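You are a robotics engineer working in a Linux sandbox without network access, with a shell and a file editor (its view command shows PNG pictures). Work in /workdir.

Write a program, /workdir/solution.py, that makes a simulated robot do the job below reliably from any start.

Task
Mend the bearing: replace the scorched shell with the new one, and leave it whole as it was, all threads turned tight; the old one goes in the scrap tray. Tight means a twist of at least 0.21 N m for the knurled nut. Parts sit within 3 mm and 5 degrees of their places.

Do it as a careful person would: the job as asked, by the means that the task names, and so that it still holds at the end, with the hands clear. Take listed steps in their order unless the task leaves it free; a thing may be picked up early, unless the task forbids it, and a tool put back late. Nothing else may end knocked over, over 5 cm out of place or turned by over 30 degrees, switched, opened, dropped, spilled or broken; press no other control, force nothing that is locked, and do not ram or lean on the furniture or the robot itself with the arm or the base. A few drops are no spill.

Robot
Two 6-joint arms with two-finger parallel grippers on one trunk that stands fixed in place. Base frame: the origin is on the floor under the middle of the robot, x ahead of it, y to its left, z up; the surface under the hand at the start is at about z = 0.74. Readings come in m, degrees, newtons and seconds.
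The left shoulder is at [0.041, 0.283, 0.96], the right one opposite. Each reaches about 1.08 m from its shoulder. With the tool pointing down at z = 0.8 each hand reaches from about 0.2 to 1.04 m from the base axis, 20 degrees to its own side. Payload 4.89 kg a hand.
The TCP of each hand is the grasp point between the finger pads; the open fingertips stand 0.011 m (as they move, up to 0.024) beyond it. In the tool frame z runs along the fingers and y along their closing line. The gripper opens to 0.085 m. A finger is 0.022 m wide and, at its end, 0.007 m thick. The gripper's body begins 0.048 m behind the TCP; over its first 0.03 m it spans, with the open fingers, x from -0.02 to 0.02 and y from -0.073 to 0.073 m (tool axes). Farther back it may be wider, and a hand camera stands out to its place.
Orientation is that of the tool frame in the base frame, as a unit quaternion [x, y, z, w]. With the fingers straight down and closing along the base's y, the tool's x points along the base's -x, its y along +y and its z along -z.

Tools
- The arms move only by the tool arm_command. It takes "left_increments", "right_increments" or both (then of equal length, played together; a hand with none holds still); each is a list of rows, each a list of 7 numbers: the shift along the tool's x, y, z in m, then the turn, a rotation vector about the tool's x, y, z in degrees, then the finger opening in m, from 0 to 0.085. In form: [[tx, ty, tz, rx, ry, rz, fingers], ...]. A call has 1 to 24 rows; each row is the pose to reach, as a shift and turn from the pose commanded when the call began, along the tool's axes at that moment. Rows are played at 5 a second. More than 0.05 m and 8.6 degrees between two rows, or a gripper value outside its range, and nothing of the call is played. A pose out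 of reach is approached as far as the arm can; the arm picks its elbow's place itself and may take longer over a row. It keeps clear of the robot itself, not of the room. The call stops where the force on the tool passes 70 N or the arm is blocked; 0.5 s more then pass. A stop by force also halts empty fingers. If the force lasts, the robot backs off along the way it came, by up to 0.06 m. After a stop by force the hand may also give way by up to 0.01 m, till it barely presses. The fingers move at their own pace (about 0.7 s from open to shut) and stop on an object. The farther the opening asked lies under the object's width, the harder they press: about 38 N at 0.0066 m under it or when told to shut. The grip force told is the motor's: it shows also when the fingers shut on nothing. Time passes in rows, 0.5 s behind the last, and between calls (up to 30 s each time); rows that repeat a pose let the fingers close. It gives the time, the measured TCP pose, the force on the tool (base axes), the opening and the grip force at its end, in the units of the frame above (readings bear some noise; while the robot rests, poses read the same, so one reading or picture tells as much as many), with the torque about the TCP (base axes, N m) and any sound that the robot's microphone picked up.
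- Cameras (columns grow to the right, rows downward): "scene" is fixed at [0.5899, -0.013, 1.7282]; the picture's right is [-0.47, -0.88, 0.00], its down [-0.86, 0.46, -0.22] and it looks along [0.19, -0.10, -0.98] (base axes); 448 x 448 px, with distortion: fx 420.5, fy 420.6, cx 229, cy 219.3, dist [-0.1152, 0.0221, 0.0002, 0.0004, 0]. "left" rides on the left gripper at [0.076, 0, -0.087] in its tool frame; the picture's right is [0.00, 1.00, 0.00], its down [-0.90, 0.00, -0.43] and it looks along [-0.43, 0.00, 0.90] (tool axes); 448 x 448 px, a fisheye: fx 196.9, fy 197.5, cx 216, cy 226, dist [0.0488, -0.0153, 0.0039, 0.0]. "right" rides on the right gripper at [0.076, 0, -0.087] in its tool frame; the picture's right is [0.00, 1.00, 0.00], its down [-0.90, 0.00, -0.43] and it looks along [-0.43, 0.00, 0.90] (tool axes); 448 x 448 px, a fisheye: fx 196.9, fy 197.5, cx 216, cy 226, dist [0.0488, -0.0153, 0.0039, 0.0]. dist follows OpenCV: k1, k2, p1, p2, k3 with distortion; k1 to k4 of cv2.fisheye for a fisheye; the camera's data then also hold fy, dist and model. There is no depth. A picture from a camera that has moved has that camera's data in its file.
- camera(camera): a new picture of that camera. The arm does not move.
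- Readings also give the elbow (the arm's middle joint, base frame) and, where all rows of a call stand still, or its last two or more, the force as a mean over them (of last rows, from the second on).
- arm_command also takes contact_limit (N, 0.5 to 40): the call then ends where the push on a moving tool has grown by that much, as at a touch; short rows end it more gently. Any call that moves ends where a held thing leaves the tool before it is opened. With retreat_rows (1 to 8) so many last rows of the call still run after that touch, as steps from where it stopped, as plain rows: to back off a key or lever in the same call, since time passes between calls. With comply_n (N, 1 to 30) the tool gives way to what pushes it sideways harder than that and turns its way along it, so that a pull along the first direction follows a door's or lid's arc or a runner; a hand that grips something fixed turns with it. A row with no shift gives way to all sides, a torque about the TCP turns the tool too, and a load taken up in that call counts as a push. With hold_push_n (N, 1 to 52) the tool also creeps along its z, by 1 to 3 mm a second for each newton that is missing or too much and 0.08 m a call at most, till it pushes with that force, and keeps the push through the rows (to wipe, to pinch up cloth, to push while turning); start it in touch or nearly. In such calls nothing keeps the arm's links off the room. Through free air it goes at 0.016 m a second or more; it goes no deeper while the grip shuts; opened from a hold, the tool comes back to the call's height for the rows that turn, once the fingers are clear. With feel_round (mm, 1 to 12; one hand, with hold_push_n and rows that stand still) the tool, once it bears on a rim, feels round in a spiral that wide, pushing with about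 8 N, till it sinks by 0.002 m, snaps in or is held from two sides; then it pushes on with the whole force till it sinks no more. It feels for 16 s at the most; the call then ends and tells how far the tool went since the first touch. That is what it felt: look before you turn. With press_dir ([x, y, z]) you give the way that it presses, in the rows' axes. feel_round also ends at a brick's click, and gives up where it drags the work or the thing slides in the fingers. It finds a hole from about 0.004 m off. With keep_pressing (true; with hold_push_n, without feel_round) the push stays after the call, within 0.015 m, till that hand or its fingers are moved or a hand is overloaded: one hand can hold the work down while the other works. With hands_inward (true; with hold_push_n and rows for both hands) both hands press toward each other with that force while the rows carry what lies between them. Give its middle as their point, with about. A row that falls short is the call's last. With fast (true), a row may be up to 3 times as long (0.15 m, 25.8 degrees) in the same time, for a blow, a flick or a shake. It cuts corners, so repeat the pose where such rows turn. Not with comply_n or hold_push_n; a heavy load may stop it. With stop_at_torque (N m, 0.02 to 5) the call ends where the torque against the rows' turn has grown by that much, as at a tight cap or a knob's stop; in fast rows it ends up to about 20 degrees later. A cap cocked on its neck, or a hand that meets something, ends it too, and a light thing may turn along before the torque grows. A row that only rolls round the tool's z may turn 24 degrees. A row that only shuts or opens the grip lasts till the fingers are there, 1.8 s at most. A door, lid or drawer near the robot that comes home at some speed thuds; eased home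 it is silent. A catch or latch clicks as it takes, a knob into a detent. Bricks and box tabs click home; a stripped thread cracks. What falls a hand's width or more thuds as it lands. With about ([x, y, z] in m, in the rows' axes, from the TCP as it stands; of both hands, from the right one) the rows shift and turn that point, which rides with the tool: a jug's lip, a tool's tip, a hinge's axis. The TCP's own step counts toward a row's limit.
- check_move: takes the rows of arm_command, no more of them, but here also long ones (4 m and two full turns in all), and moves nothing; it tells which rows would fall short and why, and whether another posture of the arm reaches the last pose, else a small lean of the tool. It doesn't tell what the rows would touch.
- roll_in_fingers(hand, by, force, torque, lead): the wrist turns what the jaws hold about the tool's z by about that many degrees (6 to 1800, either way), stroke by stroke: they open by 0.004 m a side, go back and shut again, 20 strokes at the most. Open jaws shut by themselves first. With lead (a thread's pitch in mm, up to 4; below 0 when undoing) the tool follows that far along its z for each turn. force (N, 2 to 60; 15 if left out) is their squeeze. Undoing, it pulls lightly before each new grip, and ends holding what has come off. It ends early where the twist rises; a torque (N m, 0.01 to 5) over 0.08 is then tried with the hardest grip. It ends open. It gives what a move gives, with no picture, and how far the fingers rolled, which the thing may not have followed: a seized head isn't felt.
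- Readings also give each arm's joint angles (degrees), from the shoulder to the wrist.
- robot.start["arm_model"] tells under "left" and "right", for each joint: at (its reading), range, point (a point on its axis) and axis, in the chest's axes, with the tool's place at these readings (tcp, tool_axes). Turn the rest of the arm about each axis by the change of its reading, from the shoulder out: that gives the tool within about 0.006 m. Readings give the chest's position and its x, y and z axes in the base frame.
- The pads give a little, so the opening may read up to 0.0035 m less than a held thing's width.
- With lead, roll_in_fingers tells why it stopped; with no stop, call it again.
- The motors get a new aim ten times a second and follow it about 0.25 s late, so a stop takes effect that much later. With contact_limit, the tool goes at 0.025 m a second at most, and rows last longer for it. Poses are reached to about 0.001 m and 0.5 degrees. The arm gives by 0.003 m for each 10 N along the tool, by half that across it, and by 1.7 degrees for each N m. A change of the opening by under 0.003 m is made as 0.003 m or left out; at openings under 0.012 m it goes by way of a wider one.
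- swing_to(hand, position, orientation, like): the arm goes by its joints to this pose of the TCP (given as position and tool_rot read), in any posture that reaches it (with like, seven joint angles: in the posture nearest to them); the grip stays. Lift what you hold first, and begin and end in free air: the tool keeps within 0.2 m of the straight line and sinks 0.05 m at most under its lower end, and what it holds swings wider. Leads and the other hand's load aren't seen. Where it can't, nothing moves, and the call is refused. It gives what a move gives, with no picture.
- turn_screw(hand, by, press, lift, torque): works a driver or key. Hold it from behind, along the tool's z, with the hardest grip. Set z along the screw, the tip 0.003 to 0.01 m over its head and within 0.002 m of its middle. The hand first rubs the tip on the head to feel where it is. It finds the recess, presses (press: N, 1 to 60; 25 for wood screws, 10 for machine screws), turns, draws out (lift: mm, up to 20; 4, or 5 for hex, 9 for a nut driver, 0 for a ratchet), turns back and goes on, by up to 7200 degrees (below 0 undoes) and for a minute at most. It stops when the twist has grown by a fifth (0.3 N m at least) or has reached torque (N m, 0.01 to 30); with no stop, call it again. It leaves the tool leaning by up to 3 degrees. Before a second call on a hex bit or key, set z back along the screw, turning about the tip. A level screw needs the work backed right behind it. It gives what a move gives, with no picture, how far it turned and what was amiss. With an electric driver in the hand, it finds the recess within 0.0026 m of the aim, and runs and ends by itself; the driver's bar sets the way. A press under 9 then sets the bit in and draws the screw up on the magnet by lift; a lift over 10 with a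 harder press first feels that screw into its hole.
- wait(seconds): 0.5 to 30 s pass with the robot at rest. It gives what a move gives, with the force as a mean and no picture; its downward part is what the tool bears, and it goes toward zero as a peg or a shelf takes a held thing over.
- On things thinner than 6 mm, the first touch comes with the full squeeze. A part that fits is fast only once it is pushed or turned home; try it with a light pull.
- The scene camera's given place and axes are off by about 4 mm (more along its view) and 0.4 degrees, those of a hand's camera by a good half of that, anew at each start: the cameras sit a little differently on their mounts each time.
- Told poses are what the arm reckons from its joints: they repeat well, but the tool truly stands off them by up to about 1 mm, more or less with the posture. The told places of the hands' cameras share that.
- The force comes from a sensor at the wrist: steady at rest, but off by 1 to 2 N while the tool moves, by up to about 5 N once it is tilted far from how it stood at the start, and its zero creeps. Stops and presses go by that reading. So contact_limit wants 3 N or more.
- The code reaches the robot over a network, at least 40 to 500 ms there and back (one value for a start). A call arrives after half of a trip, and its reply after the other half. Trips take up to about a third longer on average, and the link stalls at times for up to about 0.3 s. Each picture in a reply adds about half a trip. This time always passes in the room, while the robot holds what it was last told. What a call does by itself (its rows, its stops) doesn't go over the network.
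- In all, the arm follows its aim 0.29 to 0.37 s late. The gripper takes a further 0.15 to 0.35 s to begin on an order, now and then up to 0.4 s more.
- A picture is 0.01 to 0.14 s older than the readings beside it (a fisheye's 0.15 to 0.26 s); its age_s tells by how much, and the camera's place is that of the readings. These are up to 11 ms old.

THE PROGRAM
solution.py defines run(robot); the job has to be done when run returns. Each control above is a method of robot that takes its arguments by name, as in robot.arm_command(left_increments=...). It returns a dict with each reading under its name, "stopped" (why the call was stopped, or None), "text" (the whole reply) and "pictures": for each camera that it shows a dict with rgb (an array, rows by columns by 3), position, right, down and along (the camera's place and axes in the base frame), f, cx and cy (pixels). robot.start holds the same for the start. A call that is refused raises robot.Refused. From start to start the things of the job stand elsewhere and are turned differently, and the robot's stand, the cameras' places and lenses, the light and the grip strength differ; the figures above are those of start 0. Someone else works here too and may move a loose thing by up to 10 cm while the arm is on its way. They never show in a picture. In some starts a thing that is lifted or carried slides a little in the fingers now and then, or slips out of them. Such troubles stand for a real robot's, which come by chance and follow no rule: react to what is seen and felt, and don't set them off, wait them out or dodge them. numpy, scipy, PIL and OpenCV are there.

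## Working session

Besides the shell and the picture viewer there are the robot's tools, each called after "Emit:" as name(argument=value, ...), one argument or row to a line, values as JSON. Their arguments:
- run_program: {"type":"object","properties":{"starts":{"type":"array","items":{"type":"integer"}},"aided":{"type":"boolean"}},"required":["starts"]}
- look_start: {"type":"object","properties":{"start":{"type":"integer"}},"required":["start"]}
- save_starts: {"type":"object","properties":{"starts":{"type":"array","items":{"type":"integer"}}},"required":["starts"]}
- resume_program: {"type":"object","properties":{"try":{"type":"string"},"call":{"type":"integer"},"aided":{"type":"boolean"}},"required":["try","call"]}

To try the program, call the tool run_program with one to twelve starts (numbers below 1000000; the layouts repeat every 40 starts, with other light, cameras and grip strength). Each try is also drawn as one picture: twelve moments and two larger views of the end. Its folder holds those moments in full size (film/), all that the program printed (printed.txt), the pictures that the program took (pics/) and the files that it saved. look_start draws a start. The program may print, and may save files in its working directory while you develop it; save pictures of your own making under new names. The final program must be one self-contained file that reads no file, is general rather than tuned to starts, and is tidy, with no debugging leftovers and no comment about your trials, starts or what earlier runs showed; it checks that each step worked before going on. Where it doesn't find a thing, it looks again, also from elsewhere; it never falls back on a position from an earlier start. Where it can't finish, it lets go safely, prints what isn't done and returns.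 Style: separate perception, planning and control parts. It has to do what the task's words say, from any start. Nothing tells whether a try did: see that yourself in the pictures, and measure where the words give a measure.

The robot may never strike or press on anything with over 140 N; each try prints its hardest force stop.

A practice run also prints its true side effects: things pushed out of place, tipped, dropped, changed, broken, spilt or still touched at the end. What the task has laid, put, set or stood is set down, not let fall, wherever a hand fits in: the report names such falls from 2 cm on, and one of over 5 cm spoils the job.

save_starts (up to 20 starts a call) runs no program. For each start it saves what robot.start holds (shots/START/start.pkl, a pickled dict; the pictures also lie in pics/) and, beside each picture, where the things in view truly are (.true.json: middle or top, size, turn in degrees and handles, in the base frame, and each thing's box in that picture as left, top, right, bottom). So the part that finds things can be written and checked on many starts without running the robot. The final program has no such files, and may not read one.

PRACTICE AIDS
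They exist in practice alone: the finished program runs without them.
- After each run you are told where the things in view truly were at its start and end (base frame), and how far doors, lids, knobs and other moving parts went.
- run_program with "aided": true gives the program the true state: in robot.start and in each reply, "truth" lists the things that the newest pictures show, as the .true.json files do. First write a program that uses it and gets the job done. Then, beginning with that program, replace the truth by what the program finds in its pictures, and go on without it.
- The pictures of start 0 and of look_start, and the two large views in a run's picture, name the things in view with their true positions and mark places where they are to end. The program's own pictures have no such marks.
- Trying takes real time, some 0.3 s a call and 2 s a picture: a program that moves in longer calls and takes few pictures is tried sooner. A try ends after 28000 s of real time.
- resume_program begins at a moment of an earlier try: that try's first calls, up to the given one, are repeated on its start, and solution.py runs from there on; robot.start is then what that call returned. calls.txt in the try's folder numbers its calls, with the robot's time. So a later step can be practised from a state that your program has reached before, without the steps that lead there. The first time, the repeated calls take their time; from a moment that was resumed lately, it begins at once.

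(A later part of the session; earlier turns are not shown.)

View /workdir/runs/024_start25/film.png

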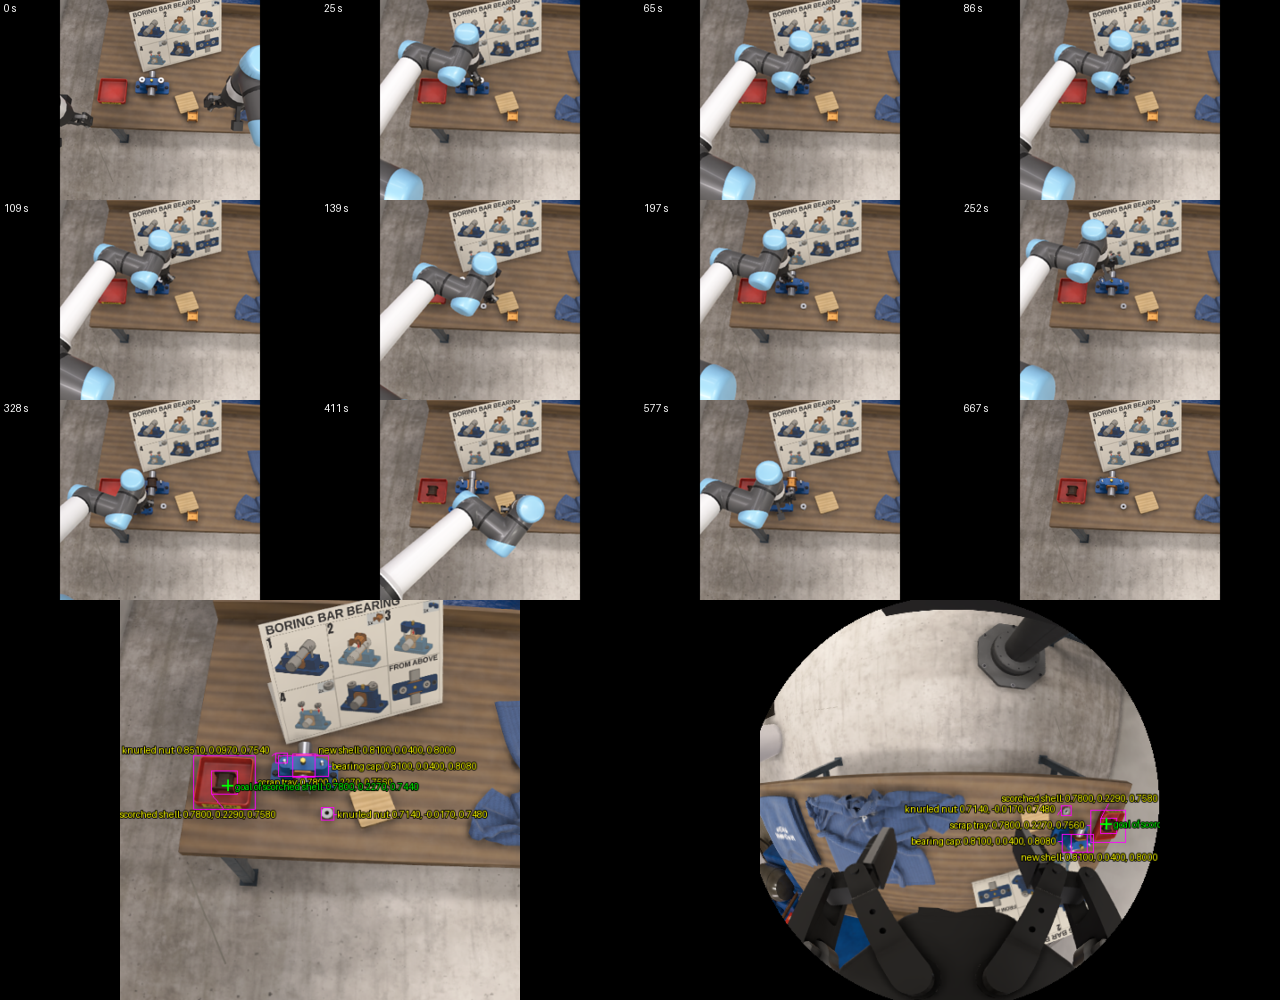

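```bash
cd /workdir; cp -r src src_v5; dev/mk.sh clean; awk 'length>120' solution.py | wc -l; grep -nE "open\(|pickle|truth|import os|json" solution.py; cat src/30_fit.py src/35_find.py
```

```text
import 7.9s
2052 solution.py
0

# ======================================================================================================
# Perception: pictures, and fitting part models to their edges
# ======================================================================================================

FINE_REACHES = (5, 3, 2, 1.5)
WIDE_REACHES = (18, 14, 11, 8, 6, *FINE_REACHES)


class Estimate:
    """A pose under estimation, and how far it may stray from its first value along and about its own axes."""

    def __init__(self, value, mm=0.0, degrees=0.0):
        self.prior, self.value = value.copy(), value.copy()
        self.spread = np.r_[np.broadcast_to(mm, 3) * MM, np.radians(np.broadcast_to(degrees, 3))]

    @property
    def free(self):
        return self.spread.any()

    def restart(self):
        self.value = self.prior.copy()


class Body:
    """A shape that sits at an offset from an estimated pose."""

    def __init__(self, shape, estimate, offset=np.eye(4)):
        self.shape, self.offset = shape, offset
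        self.estimate = estimate if isinstance(estimate, Estimate) else Estimate(estimate)

    @property
    def place(self):
        return self.estimate.value @ self.offset


def disc(radius):
    size = 2 * int(round(radius)) + 1
    return cv2.getStructuringElement(cv2.MORPH_ELLIPSE, (size, size))


def log_colours(image):
    """Redness, yellowness and brightness; differences in these hardly depend on a camera's gain or cast."""
    red, green, blue = np.moveaxis(np.log(image + 8.0), 2, 0)
    return np.dstack([red - green, green - blue, green])


def table_tint(rgb):
    """The colour of the wooden table: the warmest of the large, mildly coloured areas of a wide view."""
    colours = log_colours(cv2.GaussianBlur(np.asarray(rgb, np.float32), (0, 0), 0.8)).reshape(-1, 3)
    colours = colours[(np.abs(colours[:, 0] - colours[:, 1]) < 0.22) & (np.abs(colours[:, 2] - 4.7) < 0.7)]
    warmth, levels = colours[:, 0] + colours[:, 1], np.arange(-0.4, 1.1, 0.02)
    counts = ndimage.gaussian_filter1d(np.histogram(warmth, levels)[0].astype(float), 1.2)
    peaks = (counts == ndimage.maximum_filter1d(counts, 5)) & (counts > 0.08 * counts.max())
    return np.median(colours[np.abs(warmth - levels[:-1][peaks][-1] - 0.01) < 0.04], axis=0)


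def colour_masks(image, tint):
    """The pixels that have each of the colours which tell the things apart."""
    redness, yellowness, brightness = np.moveaxis(log_colours(image) - tint, 2, 0)
    plain = (np.abs(redness) < 0.04) & (np.abs(yellowness) < 0.04) & (np.abs(brightness) < 0.5)
    brightness = brightness - (np.median(brightness[plain]) if plain.sum() > 1000 else 0.0)
    warmth, skew = redness + yellowness, redness - yellowness
    blue = (redness < -0.3) & (yellowness < -0.33)
    return {'table': (np.abs(warmth + 0.01) < 0.15) & (np.abs(skew) < 0.12) & (brightness > -0.9) & (brightness < 0.27),
            'wood': (warmth > -0.12) & (warmth < 0.25) & (skew < 0.03) & (brightness >= 0.27),
            'bronze': (yellowness > 0.2) & ((redness > 0.06) | (image[..., 0] > 240)) & (skew < 0),
            'red': (redness > 0.3) & (yellowness < 0.5 * redness),
            'blue': blue,
            'steel': (warmth <= -0.15) & ~blue & (brightness > -0.7),
            'scorched': (brightness < -0.55) & (warmth > -0.22) & (redness < 0.3) & (yellowness < 0.2)}


class View:
    """A picture with its lens, its camera's place (corrected by the mount's estimate) and what blocks it."""

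    def __init__(self, picture, tint, mount, blockers=()):
        self.image = cv2.GaussianBlur(np.asarray(picture['rgb'], np.float32), (0, 0), 0.6)
        self.masks = colour_masks(self.image, tint)
        axes = Rotation.from_matrix(np.c_[picture['right'], picture['down'], picture['along']]).as_matrix()
        self.told = pose(picture['position'], axes)
        self.mount, self.blockers = mount, list(blockers)
        self.focal = np.array([picture['f'], picture.get('fy', picture['f'])], float)
        self.centre = np.array([picture['cx'], picture['cy']], float)
        self.fisheye = picture.get('model') == 'fisheye'
        self.dist = np.r_[np.asarray(picture.get('dist', ()), float), np.zeros(5)][:5]
        self.size = np.array(self.image.shape[1::-1])
        self.hidden = self._hidden_pixels()

    def _hidden_pixels(self):
        columns, rows = np.meshgrid(*(np.arange(1.5, length, 4) for length in self.size))
        pixels = np.c_[columns.ravel(), rows.ravel()]
        hidden = ~self.covers(pixels, 0)
        rays = self.rays(pixels[~hidden])
        hits = [body.shape.first_hit(body.place, self.eye, rays) for body in self.blockers]
        hidden[~hidden] = np.isfinite(np.min(hits + [np.full(len(rays), np.inf)], axis=0))
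        return cv2.resize(hidden.reshape(rows.shape).astype(np.uint8), tuple(self.size), interpolation=0) > 0

    @property
    def frame(self):
        return self.told @ self.mount.value

    @property
    def eye(self):
        return self.frame[:3, 3]

    def pixels_of(self, local):
        """Pixels of points that are given in the camera's own axes."""
        k = self.dist
        if self.fisheye:
            radial = np.maximum(np.hypot(local[:, 0], local[:, 1]), 1e-9)
            angle = np.arctan2(radial, local[:, 2])
            bent = angle * (1 + angle ** 2 * (k[0] + angle ** 2 * (k[1] + angle ** 2 * (k[2] + angle ** 2 * k[3]))))
            flat = local[:, :2] * (bent / radial)[:, None]
        else:
            x, y = np.clip(local[:, :2] / np.maximum(local[:, 2:], 1e-6), -1.1, 1.1).T
            r2 = x * x + y * y
            gain = 1 + r2 * (k[0] + r2 * (k[1] + r2 * k[4]))
            flat = np.c_[x * gain + 2 * k[2] * x * y + k[3] * (r2 + 2 * x * x),
                         y * gain + 2 * k[3] * x * y + k[2] * (r2 + 2 * y * y)]
        return flat * self.focal + self.centre

    def project(self, points):
        return self.pixels_of(carry(inverse(self.frame), points))

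    def rays(self, pixels):
        """Unit directions, in the base frame, of the rays through these pixels."""
        pixels = np.asarray(pixels, float).reshape(-1, 1, 2)
        matrix = np.array([[self.focal[0], 0, self.centre[0]], [0, self.focal[1], self.centre[1]], [0, 0, 1]])
        flat = (cv2.fisheye.undistortPoints(pixels, matrix, self.dist[:4]) if self.fisheye
                else cv2.undistortPoints(pixels, matrix, self.dist)).reshape(-1, 2)
        return unit(np.c_[flat, np.ones(len(flat))]) @ self.frame[:3, :3].T

    def on_level(self, pixels, height):
        """Where the rays through these pixels meet a level plane."""
        rays = self.rays(pixels)
        return self.eye + rays * ((height - self.eye[2]) / np.minimum(rays[:, 2], -0.05))[:, None]

    def covers(self, pixels, margin=3):
        inside = np.all((pixels >= margin) & (pixels < self.size - 1 - margin), axis=1)
        if self.fisheye:
            inside &= np.linalg.norm(pixels - self.centre, axis=1) < self.size.min() / 2 - 4 - margin
        return inside

    def sample(self, pixels):
        """The picture's colours at an array of pixels (... x 2)."""
        flat = pixels.reshape(-1, 2).astype(np.float32)
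        padded = np.vstack([flat, np.zeros((1024 - len(flat) % 1024, 2), np.float32)]).reshape(-1, 1024, 2)
        values = cv2.remap(self.image, padded, None, cv2.INTER_LINEAR, borderMode=cv2.BORDER_REPLICATE)
        return values.reshape(-1, 3)[:len(flat)].reshape(*pixels.shape[:-1], 3)

    def shows(self, mask, points):
        """For each point, whether it lies in the picture on a pixel of the mask."""
        pixels = self.project(points)
        columns, rows = np.clip(np.round(pixels), 0, self.size - 1).astype(int).T
        return mask[rows, columns] & self.covers(pixels, 0) & ((points - self.eye) @ self.frame[:3, 2] > 0)

    def scale(self, point):
        """Pixels for each metre at a point."""
        return self.focal[0] / np.linalg.norm(point - self.eye)

    def silhouette(self, bodies, colour=None, margin=2):
        """A mask of the bodies, or of where they show a colour; higher pieces cover lower ones."""
        mask = np.zeros(self.hidden.shape, np.uint8)
        pieces = [(carry(body.place, prism.corners), prism.colour) for body in bodies for prism in body.shape.prisms]
        for corners, own_colour in sorted(pieces, key=lambda piece: piece[0][:, 2].max()):
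            if ((corners - self.eye) @ self.frame[:3, 2]).min() > 0:
                outline = cv2.convexHull(np.round(self.project(corners)).astype(np.int32))
                cv2.fillConvexPoly(mask, outline, int(colour in (None, own_colour)))
        return cv2.dilate(mask, disc(margin)) > 0

    def sees(self, points, bodies=()):
        """Which points lie in the picture with nothing in front of them."""
        seen = self.covers(self.project(points))
        if seen.any():
            offsets = points[seen] - self.eye
            distances = np.linalg.norm(offsets, axis=1)
            free = np.ones(len(offsets), bool)
            for body in [*bodies, *self.blockers]:
                hits = body.shape.first_hit(body.place, self.eye, offsets / distances[:, None])
                free &= hits > distances - 0.3 * MM
            seen[seen] = free
        return seen

    def visible_edges(self, body, bodies):
        """Indices of the body's edge samples that should show as edges in this picture."""
        edges, place = body.shape.edges, body.place
        sight = edges[:, :3] - carry(inverse(place), self.eye)
        first, second = (sight * edges[:, 6:9]).sum(1) < 0, (sight * edges[:, 9:12]).sum(1) < 0
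        end_on = np.abs((unit(sight) * edges[:, 3:6]).sum(1)) > 0.96
        chosen = np.nonzero(np.where(edges[:, 12] > 0, first | second, first != second) & ~end_on)[0]
        outward = unit(edges[chosen, 6:9] + edges[chosen, 9:12])
        return chosen[self.sees(carry(place, edges[chosen, :3] + 0.15 * MM * outward), bodies)]


class EdgeMatch:
    """For the visible edge samples of one body in one view: the picture's edge found next to each."""

    STEP = 0.5
    CLEAR_EDGE = 8.0

    def __init__(self, view, body, bodies, reach):
        self.view, self.body = view, body
        self.chosen = view.visible_edges(body, bodies)
        edges = body.shape.edges[self.chosen]
        self.points = carry(body.offset, edges[:, :3])
        pixels = view.project(carry(body.place, edges[:, :3]))
        along = unit(view.project(carry(body.place, edges[:, :3] + 0.1 * MM * edges[:, 3:6])) - pixels)
        self.across = np.c_[-along[:, 1], along[:, 0]]
        steps = np.arange(-reach - 2 * self.STEP, reach + 2.1 * self.STEP, self.STEP)
        line = pixels[:, None] + steps[:, None] * self.across[:, None]
        profile = sum(view.sample(line + side * along[:, None]) for side in (-1, 0, 1)) / 3
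        slope = np.linalg.norm(profile[:, 2:] - profile[:, :-2], axis=2) / (2 * self.STEP)
        before, here, after, steps = slope[:, :-2], slope[:, 1:-1], slope[:, 2:], steps[2:-2]
        appeal = np.sqrt(here) * np.exp(-0.5 * (steps / (0.6 * reach)) ** 2) * ((here >= before) & (here > after))
        rows, best = np.arange(len(pixels)), appeal.argmax(1)
        before, here, after = before[rows, best], here[rows, best], after[rows, best]
        fine = np.clip(0.5 * (after - before) / np.maximum(2 * here - before - after, 1e-6), -0.5, 0.5)
        self.found = pixels + (steps[best] + fine * self.STEP)[:, None] * self.across
        self.strength = np.clip((here - 2.0) / self.CLEAR_EDGE, 0, 1) * (appeal[rows, best] > 0)

    def linearised(self):
        """The misses in pixels, and how they change with small motions of the body and of the camera."""
        body_to_camera = inverse(self.view.frame) @ self.body.estimate.value
        local = carry(body_to_camera, self.points)
        pixels = self.view.pixels_of(local)
        slope = np.stack([((self.view.pixels_of(local + 1e-5 * axis) - pixels) * self.across).sum(1) / 1e-5
                          for axis in np.eye(3)], axis=1)
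        own = slope @ body_to_camera[:3, :3]
        misses = ((pixels - self.found) * self.across).sum(1)
        return misses, np.c_[own, np.cross(self.points, own)], -np.c_[slope, np.cross(local, slope)]

    def agreement(self):
        """For each sample, 1 where a clear edge lies right on it, down to 0 where there is none."""
        return self.strength * np.exp(-0.5 * (self.linearised()[0] / 0.7) ** 2)


def fit_edges(views, bodies, reaches=FINE_REACHES, scenery=()):
    """Moves the free estimates of the bodies and of the cameras' mounts till the models' edges lie on
    those of the pictures. Gives the share of the models' edges that the pictures bear out."""
    unknowns = [e for e in dict.fromkeys([b.estimate for b in bodies] + [v.mount for v in views]) if e.free]
    spread = np.maximum(np.concatenate([e.spread for e in unknowns] + [[]]), 1e-8)
    matches = []
    for reach in reaches:
        matches = [EdgeMatch(view, body, [*bodies, *scenery], reach) for view in views for body in bodies]
        for _ in range(3 if unknowns else 0):
            strayed = np.concatenate([motion_of(inverse(e.prior) @ e.value) for e in unknowns])
            normal, pull = np.eye(len(spread)), -strayed / spread
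            for match in matches:
                misses, by_body, by_camera = match.linearised()
                slopes = np.zeros((len(misses), len(spread)))
                for estimate, block in ((match.body.estimate, by_body), (match.view.mount, by_camera)):
                    if estimate.free:
                        column = 6 * unknowns.index(estimate)
                        slopes[:, column:column + 6] = block * spread[column:column + 6]
                weights = match.strength / (1 + (misses / (0.35 * reach)) ** 2) / (0.5 + 0.1 * reach ** 2)
                normal += slopes.T @ (slopes * weights[:, None])
                pull -= slopes.T @ (misses * weights)
            for estimate, step in zip(unknowns, (np.linalg.solve(normal, pull) * spread).reshape(-1, 6)):
                estimate.value = estimate.value @ small_motion(step)
    borne_out = np.concatenate([match.agreement() for match in matches])
    return borne_out.sum() / max(len(borne_out), 20)



# ======================================================================================================
# Perception: finding things, and the bare parts of the table
# ======================================================================================================

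Sighting = namedtuple('Sighting', 'place score freedom', defaults=[None])
Sighting.__doc__ = 'A pose, how well the pictures bear it out, and the freedom (mm, degrees) that its fit had.'
Patch = namedtuple('Patch', 'centre extents on_table')
Patch.__doc__ = 'A patch of one colour: its middle pixel, how far it extends in each direction, and its surroundings.'
DIRECTIONS = np.array(circle(1.0, sides=16))
LEVEL_FREEDOM, FULL_FREEDOM, SEAT_FREEDOM = ((8, 8, 0), (0, 0, 15)), (8, 15), ((0.7, 0.7, 3), 1)
BOARD_HEIGHT = 14 * MM
NUT_FLIP = shift(z=NUT_HEIGHT) @ turn('x', 180)


def unexplained_colour(view, kind, known, scale):
    """A mask of where a kind's colour shows outside the known bodies, without specks and small holes."""
    mask = view.masks[kind.colour] & ~view.hidden & ~view.silhouette(known, kind.colour)
    mask = cv2.morphologyEx(mask.astype(np.uint8), cv2.MORPH_OPEN, disc(max(1, 2.2 * MM * scale)))
    mask = cv2.morphologyEx(mask, cv2.MORPH_CLOSE, disc(0.07 * kind.shape.radius * scale))
    gaps = ndimage.label(mask == 0)[0]
    return mask | (np.bincount(gaps.ravel()) < (16 * MM * scale) ** 2)[gaps]


def cores(view, kind, mask, scale):
    """Yields masks of the cores of things, each with the margin (pixels) that it lacks. Slimming frees a thing
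    that touches something of its own colour; a nut also shows by its dark hole."""
    for slimming in np.round(np.array([0, 5, 9]) * MM * scale):
        yield cv2.erode(mask, disc(slimming)), slimming
    if kind is NUT:
        grey = view.image.mean(2)
        holes = grey < 0.55 * cv2.morphologyEx(grey, cv2.MORPH_CLOSE, disc(6 * MM * scale))
        yield cv2.erode(mask, disc(6 * MM * scale)) & holes, np.round(11 * MM * scale)


def find_patches(view, kind, known, table):
    """Patches of a kind's colour and about its size, which none of the known bodies accounts for."""
    scale = view.focal[0] / max(view.eye[2] - table, 0.1)
    mask, explained = unexplained_colour(view, kind, known, scale), view.hidden | view.silhouette(known)
    patches = []
    for core, margin in cores(view, kind, mask, scale):
        for contour in cv2.findContours(core, cv2.RETR_LIST, cv2.CHAIN_APPROX_SIMPLE)[0]:
            centre, radius = cv2.minEnclosingCircle(contour)
            expected = kind.shape.radius * view.scale(view.on_level(centre, table)[0])
            if cv2.contourArea(contour, True) <= 0 and 0.35 * expected < radius + margin < 1.7 * expected:
                inside = cv2.dilate(cv2.fillConvexPoly(np.zeros_like(mask), cv2.convexHull(contour), 1), disc(margin))
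                ring = (cv2.dilate(inside, disc(3 + 0.15 * expected)) > cv2.dilate(inside, disc(2))) & ~explained
                on_table = ((view.masks['table'] | view.masks['wood'])[ring].sum() + 10) / (ring.sum() + 10)
                patches.append(Patch(np.array(centre), (contour[:, 0] @ DIRECTIONS.T).max(0) + margin + 0.5, on_table))
                mask[inside > 0] = 0
    return patches


def match_outline(view, kind, patch, ways, levels):
    """Poses, each a way of lying on one of the levels, ranked by how well their outline matches a patch's."""
    ways = np.array([lifted(way, level) for level in levels for way in ways])
    middles = ways[:, :3, :3] @ kind.shape.middle + ways[:, :3, 3]
    hulls = (kind.hull - kind.shape.middle) @ ways[:, :3, :3].transpose(0, 2, 1)
    pixels = np.tile(patch.centre, (len(ways), 1))
    for _ in range(2):
        centres = view.on_level(pixels, middles[:, 2])
        outlines = view.project((hulls + centres[:, None]).reshape(-1, 3)).reshape(len(ways), -1, 2)
        gaps = patch.extents - (outlines @ DIRECTIONS.T).max(1)
        steps = gaps @ DIRECTIONS * 2 / len(DIRECTIONS)
        pixels = pixels + steps
    misfits = np.abs(gaps - steps @ DIRECTIONS.T).mean(1) / patch.extents.mean()
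    ways[:, :3, 3] += view.on_level(pixels, middles[:, 2]) - middles
    return [Sighting(ways[k], max(0.0, 1 - 3 * misfits[k])) for k in np.argsort(misfits)]


def varied(kind, guesses, count):
    """The first few guesses that differ from one another."""
    chosen = []
    for guess in guesses:
        if not any(kind.alike(guess.place, other.place) for other in chosen):
            chosen.append(guess)
        if len(chosen) == count:
            break
    return chosen


def ways_of_resting(kind, rest):
    """Poses on z = 0 in one of a kind's rests, turned every way."""
    return [turn('z', angle) @ rest for angle in range(0, kind.period if abs(rest[2, 2]) > 0.99 else 360, 15)]


def ways_of_leaning(kind, tilts, step):
    """Poses on z = 0 that are tilted by these angles, towards any side and turned in steps about their own z."""
    return [kind.grounded(turn('z', towards) @ turn('y', tilt) @ turn('z', own))
            for tilt, towards, own in product(tilts, range(0, 360, 30), range(0, kind.period, step))]


def colour_agreement(view, kind, place, known):
    """The share of a thing's visible upper faces that has their colours in the picture."""
    shape = kind.shape
    normals = shape.normals @ place[:3, :3].T
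    points = carry(place, shape.points) + 0.3 * MM * normals
    seen = (normals[:, 2] > 0.3) & ((unit(view.eye - points) * normals).sum(1) > 0.2)
    seen[seen] = view.sees(points[seen], [Body(shape, place), *known])
    groups = [(colour, points[seen & (shape.colours == colour)]) for colour in view.masks]
    return np.mean([view.shows(view.masks[colour], group).sum() / max(len(group), 8) for colour, group in groups
                    if colour == kind.colour or len(group) > 0.2 * seen.sum()])


def refine(kind, place, views, known, freedom, reaches=FINE_REACHES, pivot=None):
    """Fits a pose to pictures, with this freedom along and about the axes of a pivot (else of its middle).
    The score tells how well the pictures' edges and colours bear the pose out."""
    pivot = pose(carry(place, kind.shape.middle)) if pivot is None else pivot
    body = Body(kind.shape, Estimate(pivot, *freedom), inverse(pivot) @ place)
    for view in views:
        view.mount.restart()
    edges = fit_edges(views, [body], reaches, known)
    colour = np.mean([colour_agreement(view, kind, body.place, known) for view in views])
    return Sighting(body.place, edges * min(1.0, 0.3 + colour), freedom)


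def plausibility(kind, place, view, known, table):
    """Near 1 for a pose in the open; less if it sinks into the table or into known things, or hides behind them."""
    shape = kind.shape
    points = carry(place, shape.points - 1.5 * MM * shape.normals)[::1 + len(shape.points) // 200]
    ranges = np.linalg.norm(points - view.eye, axis=1)
    buried, hidden = np.zeros((2, len(points)), bool)
    for body in known:
        buried |= body.shape.contains(carry(inverse(body.place), points))
        hidden |= body.shape.first_hit(body.place, view.eye, unit(points - view.eye)) < ranges
    sunk = max(0.0, table - shape.lowest(place) - 2 * MM)
    return np.exp(-sunk / (15 * MM) - max(0.0, buried.mean() - 0.05) / 0.15) * min(1.0, 1.4 - hidden.mean())


def touches(kind, place, known):
    """Whether a thing at this place has one of the known bodies to lean on."""
    own = KDTree(carry(place, kind.shape.outline))
    return any(own.query(carry(body.place, body.shape.points), distance_upper_bound=5 * MM)[0].min() < np.inf
               for body in known)


def judge(kind, place, views, known, table, freedom):
    """Refines the pose of a thing at rest, and weighs its score by how likely a thing is to lie like that."""
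    reaches = FINE_REACHES if kind.grasps else WIDE_REACHES
    place, score, _ = refine(kind, place, views, known, freedom, reaches)
    if kind is NUT and lean(place) > 170:
        # An upturned nut's collar is steel on steel: even a faint one tells it from an upright nut.
        upright = refine(kind, place @ NUT_FLIP, views, known, freedom).score
        score = max(score, 1.05 * upright) if score > 0.76 * upright else score
    if freedom is FULL_FREEDOM or kind.shape.lowest(place) > table + 3 * MM:
        score *= (0.93 if freedom is FULL_FREEDOM else 1.0) if touches(kind, place, known) else 0.75
    return Sighting(place, score * plausibility(kind, place, views[-1], known, table), freedom)


def best_first(sightings):
    return sorted(sightings, key=lambda sighting: -sighting.score)


def rough_sightings(view, kind, known, table):
    """Where things of a kind seem to stand in a wide view, the likeliest first."""
    sightings = []
    for patch in find_patches(view, kind, known, table):
        best = match_outline(view, kind, patch, ways_of_resting(kind, kind.rests[0]), [table])[0]
        steepness = -unit(best.place[:3, 3] - view.eye)[2]
        if patch.on_table > 0.3 and steepness > 0.35:
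            colour = colour_agreement(view, kind, best.place, known)
            sightings.append(Sighting(best.place, (0.2 + best.score) * (0.2 + colour) * min(1.0, 0.3 + patch.on_table)))
    return best_first(sightings)


def levels_under(view, patch, known, table):
    """The heights on which a loose thing that shows as this patch may lie."""
    ray = view.rays(patch.centre)
    reach = min([body.shape.first_hit(body.place, view.eye, ray)[0] for body in known], default=np.inf)
    behind = max(table, view.eye[2] + ray[0, 2] * reach)
    return [behind] + [level for level in (table, table + BOARD_HEIGHT) if abs(level - behind) > 6 * MM]


def find_poses(kind, view, known, table, near, radius):
    """Poses, however they lie, for a thing that shows close to a point; the best first."""
    def off(patch):
        return min(gap(view.on_level(patch.centre, level)[0], near) for level in (table, near[2]))

    least_on_table = 0.45 if kind is NUT else 0.2
    patches = sorted(find_patches(view, kind, known, table), key=off)
    patches = [patch for patch in patches if patch.on_table > least_on_table and off(patch) < radius][:4]

    def fits(ways, count, resting):
        for patch in patches:
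            under = levels_under(view, patch, known, table) if kind.grasps else [table]
            for guess in varied(kind, match_outline(view, kind, patch, ways, under), count):
                level = resting and kind.shape.lowest(guess.place) < table + BOARD_HEIGHT + MM
                yield judge(kind, guess.place, [view], known, table, LEVEL_FREEDOM if level else FULL_FREEDOM)

    sightings = [fit for rest in kind.rests for fit in fits(ways_of_resting(kind, rest), 8 if kind.grasps else 3, True)]
    if kind.grasps and all(sighting.score < kind.clear_score for sighting in sightings):
        sightings += fits(ways_of_leaning(kind, [20], 15), 12, False)
        sightings += fits(ways_of_leaning(kind, [45, 75, 105, 135, 160], 30), 20, False)
    return best_first(sightings)


def fit_held(kind, tool, place, view, known):
    """Fits a thing between the fingers: first as it was gripped, then as it may have slid or turned there.
    The more a pose is turned, the better the picture has to bear it out."""
    pads, spin = tool @ shift(z=15 * MM), 3.0 if kind is CAP else 0.5
    firm, loose = ((1.5, 0.3, 0.7), (0.3, 0.5, spin)), ((4, 0.3, 4), (1.5, 10, 2 * spin))
    gripped = refine(kind, place, [view], known, firm, FINE_REACHES, pads)
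    if gripped.score > kind.clear_score:
        return gripped
    slides = [pads @ shift(x, 0, z) @ turn('y', angle) @ inverse(pads)
              for x, z, angle in product((0, -4 * MM, 4 * MM), (0, 5 * MM), (0, -12, 12))]
    others = [refine(kind, slide @ place, [view], known, loose, (6, 4, 3, 2, 1.5), pads) for slide in slides]
    others = [other._replace(score=other.score - angle_between(place, other.place) / 100) for other in others
              if distance(pads, other.place @ inverse(place) @ pads) < 11 * MM]
    if kind is NUT:
        others.append(refine(kind, place @ NUT_FLIP, [view], known, firm, pivot=pads))
    return best_first([gripped, *(other._replace(score=other.score - 0.04) for other in others)])[0]


class TableMap:
    """Which parts of the table have been seen bare, and what unknown things may stand on the rest."""

    CELL = 5 * MM
    CORNER = np.array([0.0, -0.9])
    SLOPE, TALLEST, NEARBY = 2.0, 0.28, 0.08

    def __init__(self):
        self.evidence = np.zeros((280, 360))
        self.centres = self.CORNER + self.CELL * (np.indices(self.evidence.shape).reshape(2, -1).T + 0.5)
        self.clutter = self.clutter_nearby = self.inland = np.zeros(self.evidence.shape)

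    def add(self, view, known, table):
        """Weighs a picture in; near views count for more than far ones, and new ones for more than old."""
        points = np.c_[self.centres, np.full(len(self.centres), table)]
        offsets = points - view.eye
        distances = np.linalg.norm(offsets, axis=1)
        in_view = (-offsets[:, 2] > 0.45 * distances) & view.shows(~view.hidden, points)
        explained = in_view & view.shows(view.silhouette(known, None, 3), points)
        self.evidence.ravel()[explained] = np.maximum(self.evidence.ravel()[explained], 0)
        seen = in_view & ~explained
        votes = np.where(view.shows(view.masks['table'], points[seen]), 1, -1) * (view.focal[0] / distances[seen]) ** 2
        old = self.evidence.ravel()[seen]
        self.evidence.ravel()[seen] = old * (1 - 0.6 * np.minimum(1, np.abs(votes) / (np.abs(old) + 1))) + votes
        bare = cv2.morphologyEx((self.evidence > 0).astype(np.uint8), cv2.MORPH_OPEN, disc(3))
        pieces = ndimage.label(cv2.dilate(bare | self.footprints(known), disc(4)))[0] * bare
        if pieces.any():
            largest = bare * (pieces == 1 + np.bincount(pieces.ravel())[1:].argmax())
            top = cv2.fillConvexPoly(np.zeros_like(bare), cv2.convexHull(cv2.findNonZero(largest)), 1)
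            self.inland = self.CELL * ndimage.distance_transform_edt(top)
            covered = ndimage.binary_fill_holes(self.evidence < 0) & (largest == 0) & (self.evidence != 0)
            covered = cv2.morphologyEx(covered.astype(np.uint8), cv2.MORPH_OPEN, disc(2))
            depth = self.CELL * ndimage.distance_transform_edt(covered)
            self.clutter = np.minimum(self.SLOPE * depth, self.TALLEST) * (self.inland > 0.02)
            self.clutter_nearby = cv2.dilate(self.clutter.astype(np.float32), disc(self.NEARBY / self.CELL))

    def at(self, layer, points):
        cells = np.clip(((points[..., :2] - self.CORNER) / self.CELL).astype(int), 0, np.array(layer.shape) - 1)
        return layer[cells[..., 0], cells[..., 1]]

    def footprints(self, bodies):
        mask = np.zeros(self.evidence.shape, np.uint8)
        for body in bodies:
            cells = (carry(body.place, body.shape.hull)[:, 1::-1] - self.CORNER[::-1]) / self.CELL
            cv2.fillConvexPoly(mask, cv2.convexHull(cells.astype(np.int32)), 1)
        return mask

    def room(self, bodies):
        """For each cell, how far it lies from the bodies and from all that is not bare table."""
        taken = cv2.morphologyEx((self.evidence <= 0).astype(np.uint8), cv2.MORPH_OPEN, np.ones((2, 2), np.uint8))
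        return self.CELL * ndimage.distance_transform_edt(((taken | self.footprints(bodies)) == 0) & (self.inland > 0))
```

Emit:
run_program(
  starts=[80,81,82,83,84,85,86,87,88,89,90,91],
  aided=false,
)

```text
start 80: the program ran to its end; ended at 827 s after 344 calls; force stops 0; side effects: none; picture: runs/025_start80/film.png
truly, at the start (base frame, m): new shell middle [0.797, -0.262, 0.764], turned 131.0 degrees; bearing cap middle [0.81, -0.01, 0.808], turned -90.0 degrees; knurled nut middle [0.81, 0.032, 0.824], turned -90.0 degrees; knurled nut middle [0.81, -0.052, 0.824], turned -90.0 degrees; scorched shell middle [0.81, -0.01, 0.8], turned -90.0 degrees; scrap tray top [0.78, 0.175, 0.744], turned -90.0 degrees; scrap tray middle [0.78, 0.175, 0.756], turned -90.0 degrees
truly, at the end (base frame, m): new shell middle [0.81, -0.01, 0.8], turned -90.0 degrees; bearing cap middle [0.81, -0.01, 0.808], turned -90.0 degrees; knurled nut middle [0.81, 0.032, 0.824], turned -41.0 degrees; knurled nut middle [0.81, -0.052, 0.824], turned -13.0 degrees; scorched shell middle [0.781, 0.175, 0.758], turned -90.0 degrees; scrap tray top [0.78, 0.175, 0.744], turned -90.0 degrees
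Done: find and measure the bearing.
Done: unscrew the first nut.
Done: unscrew the second nut.
Done: take the cap off.
Done: put the scorched shell in the scrap tray.
Done: seat the new shell.
Done: put the cap on.
Done: screw the first nut on tight.
Done: screw the second nut on tight.
Done: check that the first nut is still tight.
Done: check that the scorched shell is still in the tray.

start 81: the program ran to its end; ended at 2730 s after 1121 calls; force stops 0; side effects: none; picture: runs/025_start81/film.png
truly, at the start (base frame, m): new shell middle [0.894, -0.104, 0.754], turned -149.0 degrees; bearing cap middle [0.81, -0.01, 0.808], turned -90.0 degrees; knurled nut middle [0.81, 0.032, 0.824], turned -90.0 degrees; knurled nut middle [0.81, -0.052, 0.824], turned -90.0 degrees; scorched shell middle [0.81, -0.01, 0.8], turned -90.0 degrees; scrap tray top [0.78, 0.175, 0.744], turned -90.0 degrees; scrap tray middle [0.78, 0.175, 0.756], turned -90.0 degrees; parts board middle [0.77, -0.175, 0.747], turned -90.0 degrees
truly, at the end (base frame, m): new shell middle [0.705, -0.009, 0.755], turned -90.0 degrees; bearing cap middle [0.9, 0.142, 0.762], turned -90.0 degrees; knurled nut middle [0.706, 0.051, 0.748], turned 59.0 degrees; knurled nut middle [0.706, -0.069, 0.748], turned 15.0 degrees; scorched shell middle [0.781, 0.175, 0.758], turned -90.0 degrees; scrap tray top [0.78, 0.175, 0.744], turned -90.0 degrees
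Done: find and measure the bearing.
Done: unscrew the first nut.
Done: unscrew the second nut.
Done: take the cap off.
Done: put the scorched shell in the scrap tray.
Trying again: the new shell slipped out of the fingers.
Trying again: the new shell slipped out of the fingers.
Trying again: the new shell could not be laid ready.
Trying again: the new shell slipped out of the fingers.
Trying again: the new shell could not be laid ready.
Trying again: the new shell could not be laid ready.
Trying again: the new shell slipped out of the fingers.
Trying again: the new shell could not be laid ready.
Trying again: the new shell slipped out of the fingers.
Trying again: the new shell could not be laid ready.
Giving up: it failed too often. Not done: seat the new shell; put the cap on; screw the first nut on tight; screw the second nut on tight; check that the first nut is still tight; check that the scorched shell is still in the tray.

start 82: the program ran to its end; ended at 735 s after 353 calls; force stops 0; side effects: none; picture: runs/025_start82/film.png
truly, at the start (base frame, m): new shell middle [0.565, -0.052, 0.754], turned -92.0 degrees; bearing cap middle [0.61, 0.01, 0.808], turned 0.0 degrees; knurled nut middle [0.568, 0.01, 0.824], turned 0.0 degrees; knurled nut middle [0.652, 0.01, 0.824], turned 0.0 degrees; scorched shell middle [0.61, 0.01, 0.8], turned 0.0 degrees; scrap tray top [0.425, -0.02, 0.744], turned 0.0 degrees; leaflet middle [0.617, 0.235, 0.873], turned 14.0 degrees
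truly, at the end (base frame, m): new shell middle [0.61, 0.01, 0.8], turned 0.0 degrees; bearing cap middle [0.611, 0.009, 0.808], turned 0.0 degrees; knurled nut middle [0.568, 0.01, 0.824], turned 67.0 degrees; knurled nut middle [0.652, 0.01, 0.824], turned 69.0 degrees; scorched shell middle [0.426, -0.021, 0.758], turned 0.0 degrees; scrap tray top [0.425, -0.02, 0.744], turned 0.0 degrees; leaflet middle [0.617, 0.235, 0.873], turned 14.0 degrees
Done: find and measure the bearing.
Done: unscrew the first nut.
Done: unscrew the second nut.
Trying again: the cap slipped out of the fingers.
Done: take the cap off.
Done: put the scorched shell in the scrap tray.
Trying again: the new shell slipped out of the fingers.
Done: seat the new shell.
Done: put the cap on.
Trying again: the fingers did not shut on the first nut.
Done: screw the first nut on tight.
Done: screw the second nut on tight.
Done: check that the first nut is still tight.
Done: check that the scorched shell is still in the tray.

start 83: the program ran to its end; ended at 737 s after 343 calls; force stops 0; side effects: none; picture: runs/025_start83/film.png
truly, at the start (base frame, m): new shell middle [0.859, 0.015, 0.761], turned -58.0 degrees; bearing cap middle [0.81, 0.09, 0.808], turned -90.0 degrees; knurled nut middle [0.81, 0.132, 0.824], turned -90.0 degrees; knurled nut middle [0.81, 0.048, 0.824], turned -90.0 degrees; scorched shell middle [0.81, 0.09, 0.8], turned -90.0 degrees; scrap tray top [0.78, 0.275, 0.744], turned -90.0 degrees; scrap tray middle [0.78, 0.275, 0.756], turned -90.0 degrees; parts board middle [0.77, -0.075, 0.747], turned -90.0 degrees
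truly, at the end (base frame, m): new shell middle [0.81, 0.09, 0.8], turned -90.0 degrees; bearing cap middle [0.81, 0.09, 0.808], turned -90.0 degrees; knurled nut middle [0.81, 0.132, 0.824], turned -40.0 degrees; knurled nut middle [0.81, 0.048, 0.824], turned 47.0 degrees; scorched shell middle [0.78, 0.278, 0.758], turned -90.0 degrees; scrap tray top [0.78, 0.275, 0.744], turned -90.0 degrees; scrap tray middle [0.78, 0.275, 0.756], turned -90.0 degrees
Done: find and measure the bearing.
Done: unscrew the first nut.
Done: unscrew the second nut.
Done: take the cap off.
Done: put the scorched shell in the scrap tray.
Trying again: the new shell slipped out of the fingers.
Done: seat the new shell.
Done: put the cap on.
Done: screw the first nut on tight.
Done: screw the second nut on tight.
Done: check that the first nut is still tight.
Done: check that the scorched shell is still in the tray.

start 84: the program ran to its end; ended at 663 s after 309 calls; force stops 0; side effects: none; picture: runs/025_start84/film.png
truly, at the start (base frame, m): new shell middle [0.686, -0.218, 0.754], turned -121.0 degrees; bearing cap middle [0.81, -0.01, 0.808], turned -90.0 degrees; knurled nut middle [0.81, 0.032, 0.824], turned -90.0 degrees; knurled nut middle [0.81, -0.052, 0.824], turned -90.0 degrees; scorched shell middle [0.81, -0.01, 0.8], turned -90.0 degrees; scrap tray top [0.78, 0.175, 0.744], turned -90.0 degrees; parts board middle [0.701, -0.126, 0.747], turned -66.0 degrees; scrap tray middle [0.78, 0.175, 0.756], turned -90.0 degrees
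truly, at the end (base frame, m): new shell middle [0.809, -0.01, 0.8], turned -90.0 degrees; bearing cap middle [0.81, -0.01, 0.808], turned -90.0 degrees; knurled nut middle [0.81, 0.032, 0.824], turned -144.0 degrees; knurled nut middle [0.81, -0.052, 0.824], turned -38.0 degrees; scorched shell middle [0.781, 0.175, 0.758], turned -90.0 degrees; scrap tray top [0.78, 0.175, 0.744], turned -90.0 degrees
Done: find and measure the bearing.
Done: unscrew the first nut.
Done: unscrew the second nut.
Done: take the cap off.
Done: put the scorched shell in the scrap tray.
Done: seat the new shell.
Done: put the cap on.
Done: screw the first nut on tight.
Done: screw the second nut on tight.
Done: check that the first nut is still tight.
Done: check that the scorched shell is still in the tray.

start 85: the program ran to its end; ended at 148 s after 74 calls; force stops 0; side effects: none; picture: runs/025_start85/film.png
truly, at the start (base frame, m): new shell middle [0.755, -0.17, 0.768], turned -107.0 degrees; bearing cap middle [0.81, -0.01, 0.808], turned -90.0 degrees; knurled nut middle [0.81, 0.032, 0.824], turned -90.0 degrees; knurled nut middle [0.81, -0.052, 0.824], turned -90.0 degrees; scorched shell middle [0.81, -0.01, 0.8], turned -90.0 degrees; scrap tray top [0.78, 0.175, 0.744], turned -90.0 degrees; scrap tray middle [0.78, 0.175, 0.756], turned -90.0 degrees; parts board middle [0.782, -0.204, 0.747], turned -116.0 degrees
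truly, at the end (base frame, m): new shell middle [0.755, -0.17, 0.768], turned -107.0 degrees; bearing cap middle [0.81, -0.01, 0.808], turned -90.0 degrees; knurled nut middle [0.81, 0.032, 0.824], turned -90.0 degrees; knurled nut middle [0.81, -0.052, 0.832], turned 67.0 degrees; scorched shell middle [0.81, -0.01, 0.8], turned -90.0 degrees; scrap tray top [0.78, 0.175, 0.744], turned -90.0 degrees
Done: find and measure the bearing.
Giving up: there is no room to lay the first nut down. Not done: unscrew the first nut; unscrew the second nut; take the cap off; put the scorched shell in the scrap tray; seat the new shell; put the cap on; screw the first nut on tight; screw the second nut on tight; check that the first nut is still tight; check that the scorched shell is still in the tray.
While clearing away: there is no room to lay the first nut down.
While clearing away: there is no room to lay the first nut down.

start 86: the program ran to its end; ended at 671 s after 315 calls; force stops 0; side effects: none; picture: runs/025_start86/film.png
truly, at the start (base frame, m): new shell middle [0.743, 0.056, 0.754], turned -94.0 degrees; bearing cap middle [0.81, -0.01, 0.808], turned -90.0 degrees; knurled nut middle [0.81, 0.032, 0.824], turned -90.0 degrees; knurled nut middle [0.81, -0.052, 0.824], turned -90.0 degrees; scorched shell middle [0.81, -0.01, 0.8], turned -90.0 degrees; scrap tray top [0.78, 0.175, 0.744], turned -90.0 degrees; parts board middle [0.77, -0.175, 0.747], turned -90.0 degrees; scrap tray middle [0.78, 0.175, 0.756], turned -90.0 degrees
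truly, at the end (base frame, m): new shell middle [0.81, -0.009, 0.8], turned -90.0 degrees; bearing cap middle [0.811, -0.009, 0.808], turned -90.0 degrees; knurled nut middle [0.81, 0.032, 0.824], turned -142.0 degrees; knurled nut middle [0.81, -0.052, 0.824], turned -30.0 degrees; scorched shell middle [0.78, 0.175, 0.758], turned -90.0 degrees; scrap tray top [0.78, 0.175, 0.744], turned -90.0 degrees
Done: find and measure the bearing.
Done: unscrew the first nut.
Done: unscrew the second nut.
Done: take the cap off.
Done: put the scorched shell in the scrap tray.
Done: seat the new shell.
Done: put the cap on.
Done: screw the first nut on tight.
Done: screw the second nut on tight.
Done: check that the first nut is still tight.
Done: check that the scorched shell is still in the tray.

start 87: the program ran to its end; ended at 736 s after 345 calls; force stops 0; side effects: none; picture: runs/025_start87/film.png
truly, at the start (base frame, m): new shell middle [0.87, -0.085, 0.76], turned -35.0 degrees; bearing cap middle [0.81, -0.01, 0.808], turned -90.0 degrees; knurled nut middle [0.81, 0.032, 0.824], turned -90.0 degrees; knurled nut middle [0.81, -0.052, 0.824], turned -90.0 degrees; scorched shell middle [0.81, -0.01, 0.8], turned -90.0 degrees; scrap tray top [0.78, 0.175, 0.744], turned -90.0 degrees; scrap tray middle [0.78, 0.175, 0.756], turned -90.0 degrees; parts board middle [0.77, -0.175, 0.747], turned -90.0 degrees
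truly, at the end (base frame, m): new shell middle [0.81, -0.01, 0.8], turned -90.0 degrees; bearing cap middle [0.81, -0.01, 0.808], turned -90.0 degrees; knurled nut middle [0.81, 0.032, 0.824], turned -9.0 degrees; knurled nut middle [0.81, -0.052, 0.824], turned 34.0 degrees; scorched shell middle [0.78, 0.175, 0.758], turned -90.0 degrees; scrap tray top [0.78, 0.175, 0.744], turned -90.0 degrees
Done: find and measure the bearing.
Done: unscrew the first nut.
Done: unscrew the second nut.
Done: take the cap off.
Done: put the scorched shell in the scrap tray.
Done: seat the new shell.
Done: put the cap on.
Trying again: the fingers did not shut on the first nut.
Done: screw the first nut on tight.
Done: screw the second nut on tight.
Done: check that the first nut is still tight.
Done: check that the scorched shell is still in the tray.

start 88: the program ran to its end; ended at 859 s after 366 calls; force stops 0; side effects: none; picture: runs/025_start88/film.png
truly, at the start (base frame, m): new shell middle [0.706, -0.117, 0.762], turned 7.0 degrees; bearing cap middle [0.81, -0.01, 0.808], turned -90.0 degrees; knurled nut middle [0.81, 0.032, 0.824], turned -90.0 degrees; knurled nut middle [0.81, -0.052, 0.824], turned -90.0 degrees; scorched shell middle [0.81, -0.01, 0.8], turned -90.0 degrees; scrap tray top [0.78, 0.175, 0.744], turned -90.0 degrees; parts board middle [0.694, -0.181, 0.747], turned -83.0 degrees; scrap tray middle [0.78, 0.175, 0.756], turned -90.0 degrees
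truly, at the end (base frame, m): new shell middle [0.81, -0.01, 0.8], turned -90.0 degrees; bearing cap middle [0.811, -0.01, 0.808], turned -90.0 degrees; knurled nut middle [0.81, 0.032, 0.824], turned -15.0 degrees; knurled nut middle [0.81, -0.052, 0.824], turned -75.0 degrees; scorched shell middle [0.779, 0.174, 0.758], turned 90.0 degrees; scrap tray top [0.78, 0.175, 0.744], turned -90.0 degrees; parts board middle [0.694, -0.181, 0.747], turned -83.0 degrees
Done: find and measure the bearing.
Done: unscrew the first nut.
Done: unscrew the second nut.
Trying again: the cap slipped out of the fingers.
Done: take the cap off.
Done: put the scorched shell in the scrap tray.
Done: seat the new shell.
Done: put the cap on.
Done: screw the first nut on tight.
Done: screw the second nut on tight.
Done: check that the first nut is still tight.
Done: check that the scorched shell is still in the tray.

start 89: the program ran to its end; ended at 832 s after 369 calls; force stops 0; side effects: none; picture: runs/025_start89/film.png
truly, at the start (base frame, m): new shell middle [0.712, -0.219, 0.766], turned -129.0 degrees; bearing cap middle [0.81, -0.01, 0.808], turned -90.0 degrees; knurled nut middle [0.81, 0.032, 0.824], turned -90.0 degrees; knurled nut middle [0.81, -0.052, 0.824], turned -90.0 degrees; scorched shell middle [0.81, -0.01, 0.8], turned -90.0 degrees; scrap tray top [0.78, 0.175, 0.744], turned -90.0 degrees; parts board middle [0.685, -0.169, 0.747], turned -87.0 degrees; scrap tray middle [0.78, 0.175, 0.756], turned -90.0 degrees; leaflet middle [1.021, -0.126, 0.873], turned -104.0 degrees
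truly, at the end (base frame, m): new shell middle [0.81, -0.01, 0.8], turned -90.0 degrees; bearing cap middle [0.81, -0.01, 0.808], turned -90.0 degrees; knurled nut middle [0.81, 0.032, 0.824], turned -144.0 degrees; knurled nut middle [0.81, -0.052, 0.824], turned 22.0 degrees; scorched shell middle [0.782, 0.174, 0.758], turned -90.0 degrees; scrap tray top [0.78, 0.175, 0.744], turned -90.0 degrees; parts board middle [0.685, -0.169, 0.747], turned -87.0 degrees
Done: find and measure the bearing.
Done: unscrew the first nut.
Done: unscrew the second nut.
Done: take the cap off.
Done: put the scorched shell in the scrap tray.
Done: seat the new shell.
Trying again: the fingers did not shut on the cap.
Done: put the cap on.
Done: screw the first nut on tight.
Done: screw the second nut on tight.
Done: check that the first nut is still tight.
Done: check that the scorched shell is still in the tray.

start 90: the program ran to its end; ended at 722 s after 333 calls; force stops 0; side effects: none; picture: runs/025_start90/film.png
truly, at the start (base frame, m): new shell middle [0.865, -0.194, 0.754], turned 179.0 degrees; bearing cap middle [0.81, -0.01, 0.808], turned -90.0 degrees; knurled nut middle [0.81, 0.032, 0.824], turned -90.0 degrees; knurled nut middle [0.81, -0.052, 0.824], turned -90.0 degrees; scorched shell middle [0.81, -0.01, 0.8], turned -90.0 degrees; scrap tray top [0.78, 0.175, 0.744], turned -90.0 degrees; parts board middle [0.77, -0.175, 0.747], turned -90.0 degrees; scrap tray middle [0.78, 0.175, 0.756], turned -90.0 degrees
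truly, at the end (base frame, m): new shell middle [0.811, -0.009, 0.8], turned 90.0 degrees; bearing cap middle [0.81, -0.01, 0.808], turned -90.0 degrees; knurled nut middle [0.81, 0.032, 0.824], turned 5.0 degrees; knurled nut middle [0.81, -0.052, 0.824], turned 1.0 degrees; scorched shell middle [0.781, 0.175, 0.758], turned -60.0 degrees; scrap tray top [0.78, 0.175, 0.744], turned -90.0 degrees
Done: find and measure the bearing.
Done: unscrew the first nut.
Done: unscrew the second nut.
Trying again: the cap slipped out of the fingers.
Done: take the cap off.
Done: put the scorched shell in the scrap tray.
Done: seat the new shell.
Done: put the cap on.
Done: screw the first nut on tight.
Done: screw the second nut on tight.
Done: check that the first nut is still tight.
Done: check that the scorched shell is still in the tray.

start 91: the program ran to its end; ended at 724 s after 343 calls; force stops 0; side effects: none; picture: runs/025_start91/film.png
truly, at the start (base frame, m): new shell middle [0.785, -0.172, 0.762], turned -130.0 degrees; bearing cap middle [0.81, -0.01, 0.808], turned -90.0 degrees; knurled nut middle [0.81, 0.032, 0.824], turned -90.0 degrees; knurled nut middle [0.81, -0.052, 0.824], turned -90.0 degrees; scorched shell middle [0.81, -0.01, 0.8], turned -90.0 degrees; scrap tray top [0.78, 0.175, 0.744], turned -90.0 degrees; parts board middle [0.714, -0.178, 0.747], turned -64.0 degrees; scrap tray middle [0.78, 0.175, 0.756], turned -90.0 degrees
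truly, at the end (base frame, m): new shell middle [0.81, -0.01, 0.8], turned -90.0 degrees; bearing cap middle [0.81, -0.01, 0.808], turned -90.0 degrees; knurled nut middle [0.81, 0.032, 0.824], turned -29.0 degrees; knurled nut middle [0.81, -0.052, 0.824], turned -36.0 degrees; scorched shell middle [0.78, 0.175, 0.758], turned -89.0 degrees; scrap tray top [0.78, 0.175, 0.744], turned -90.0 degrees; parts board middle [0.714, -0.178, 0.747], turned -64.0 degrees
Done: find and measure the bearing.
Done: unscrew the first nut.
Done: unscrew the second nut.
Done: take the cap off.
Done: put the scorched shell in the scrap tray.
Done: seat the new shell.
Done: put the cap on.
Done: screw the first nut on tight.
Done: screw the second nut on tight.
Done: check that the first nut is still tight.
Done: check that the scorched shell is still in the tray.
```

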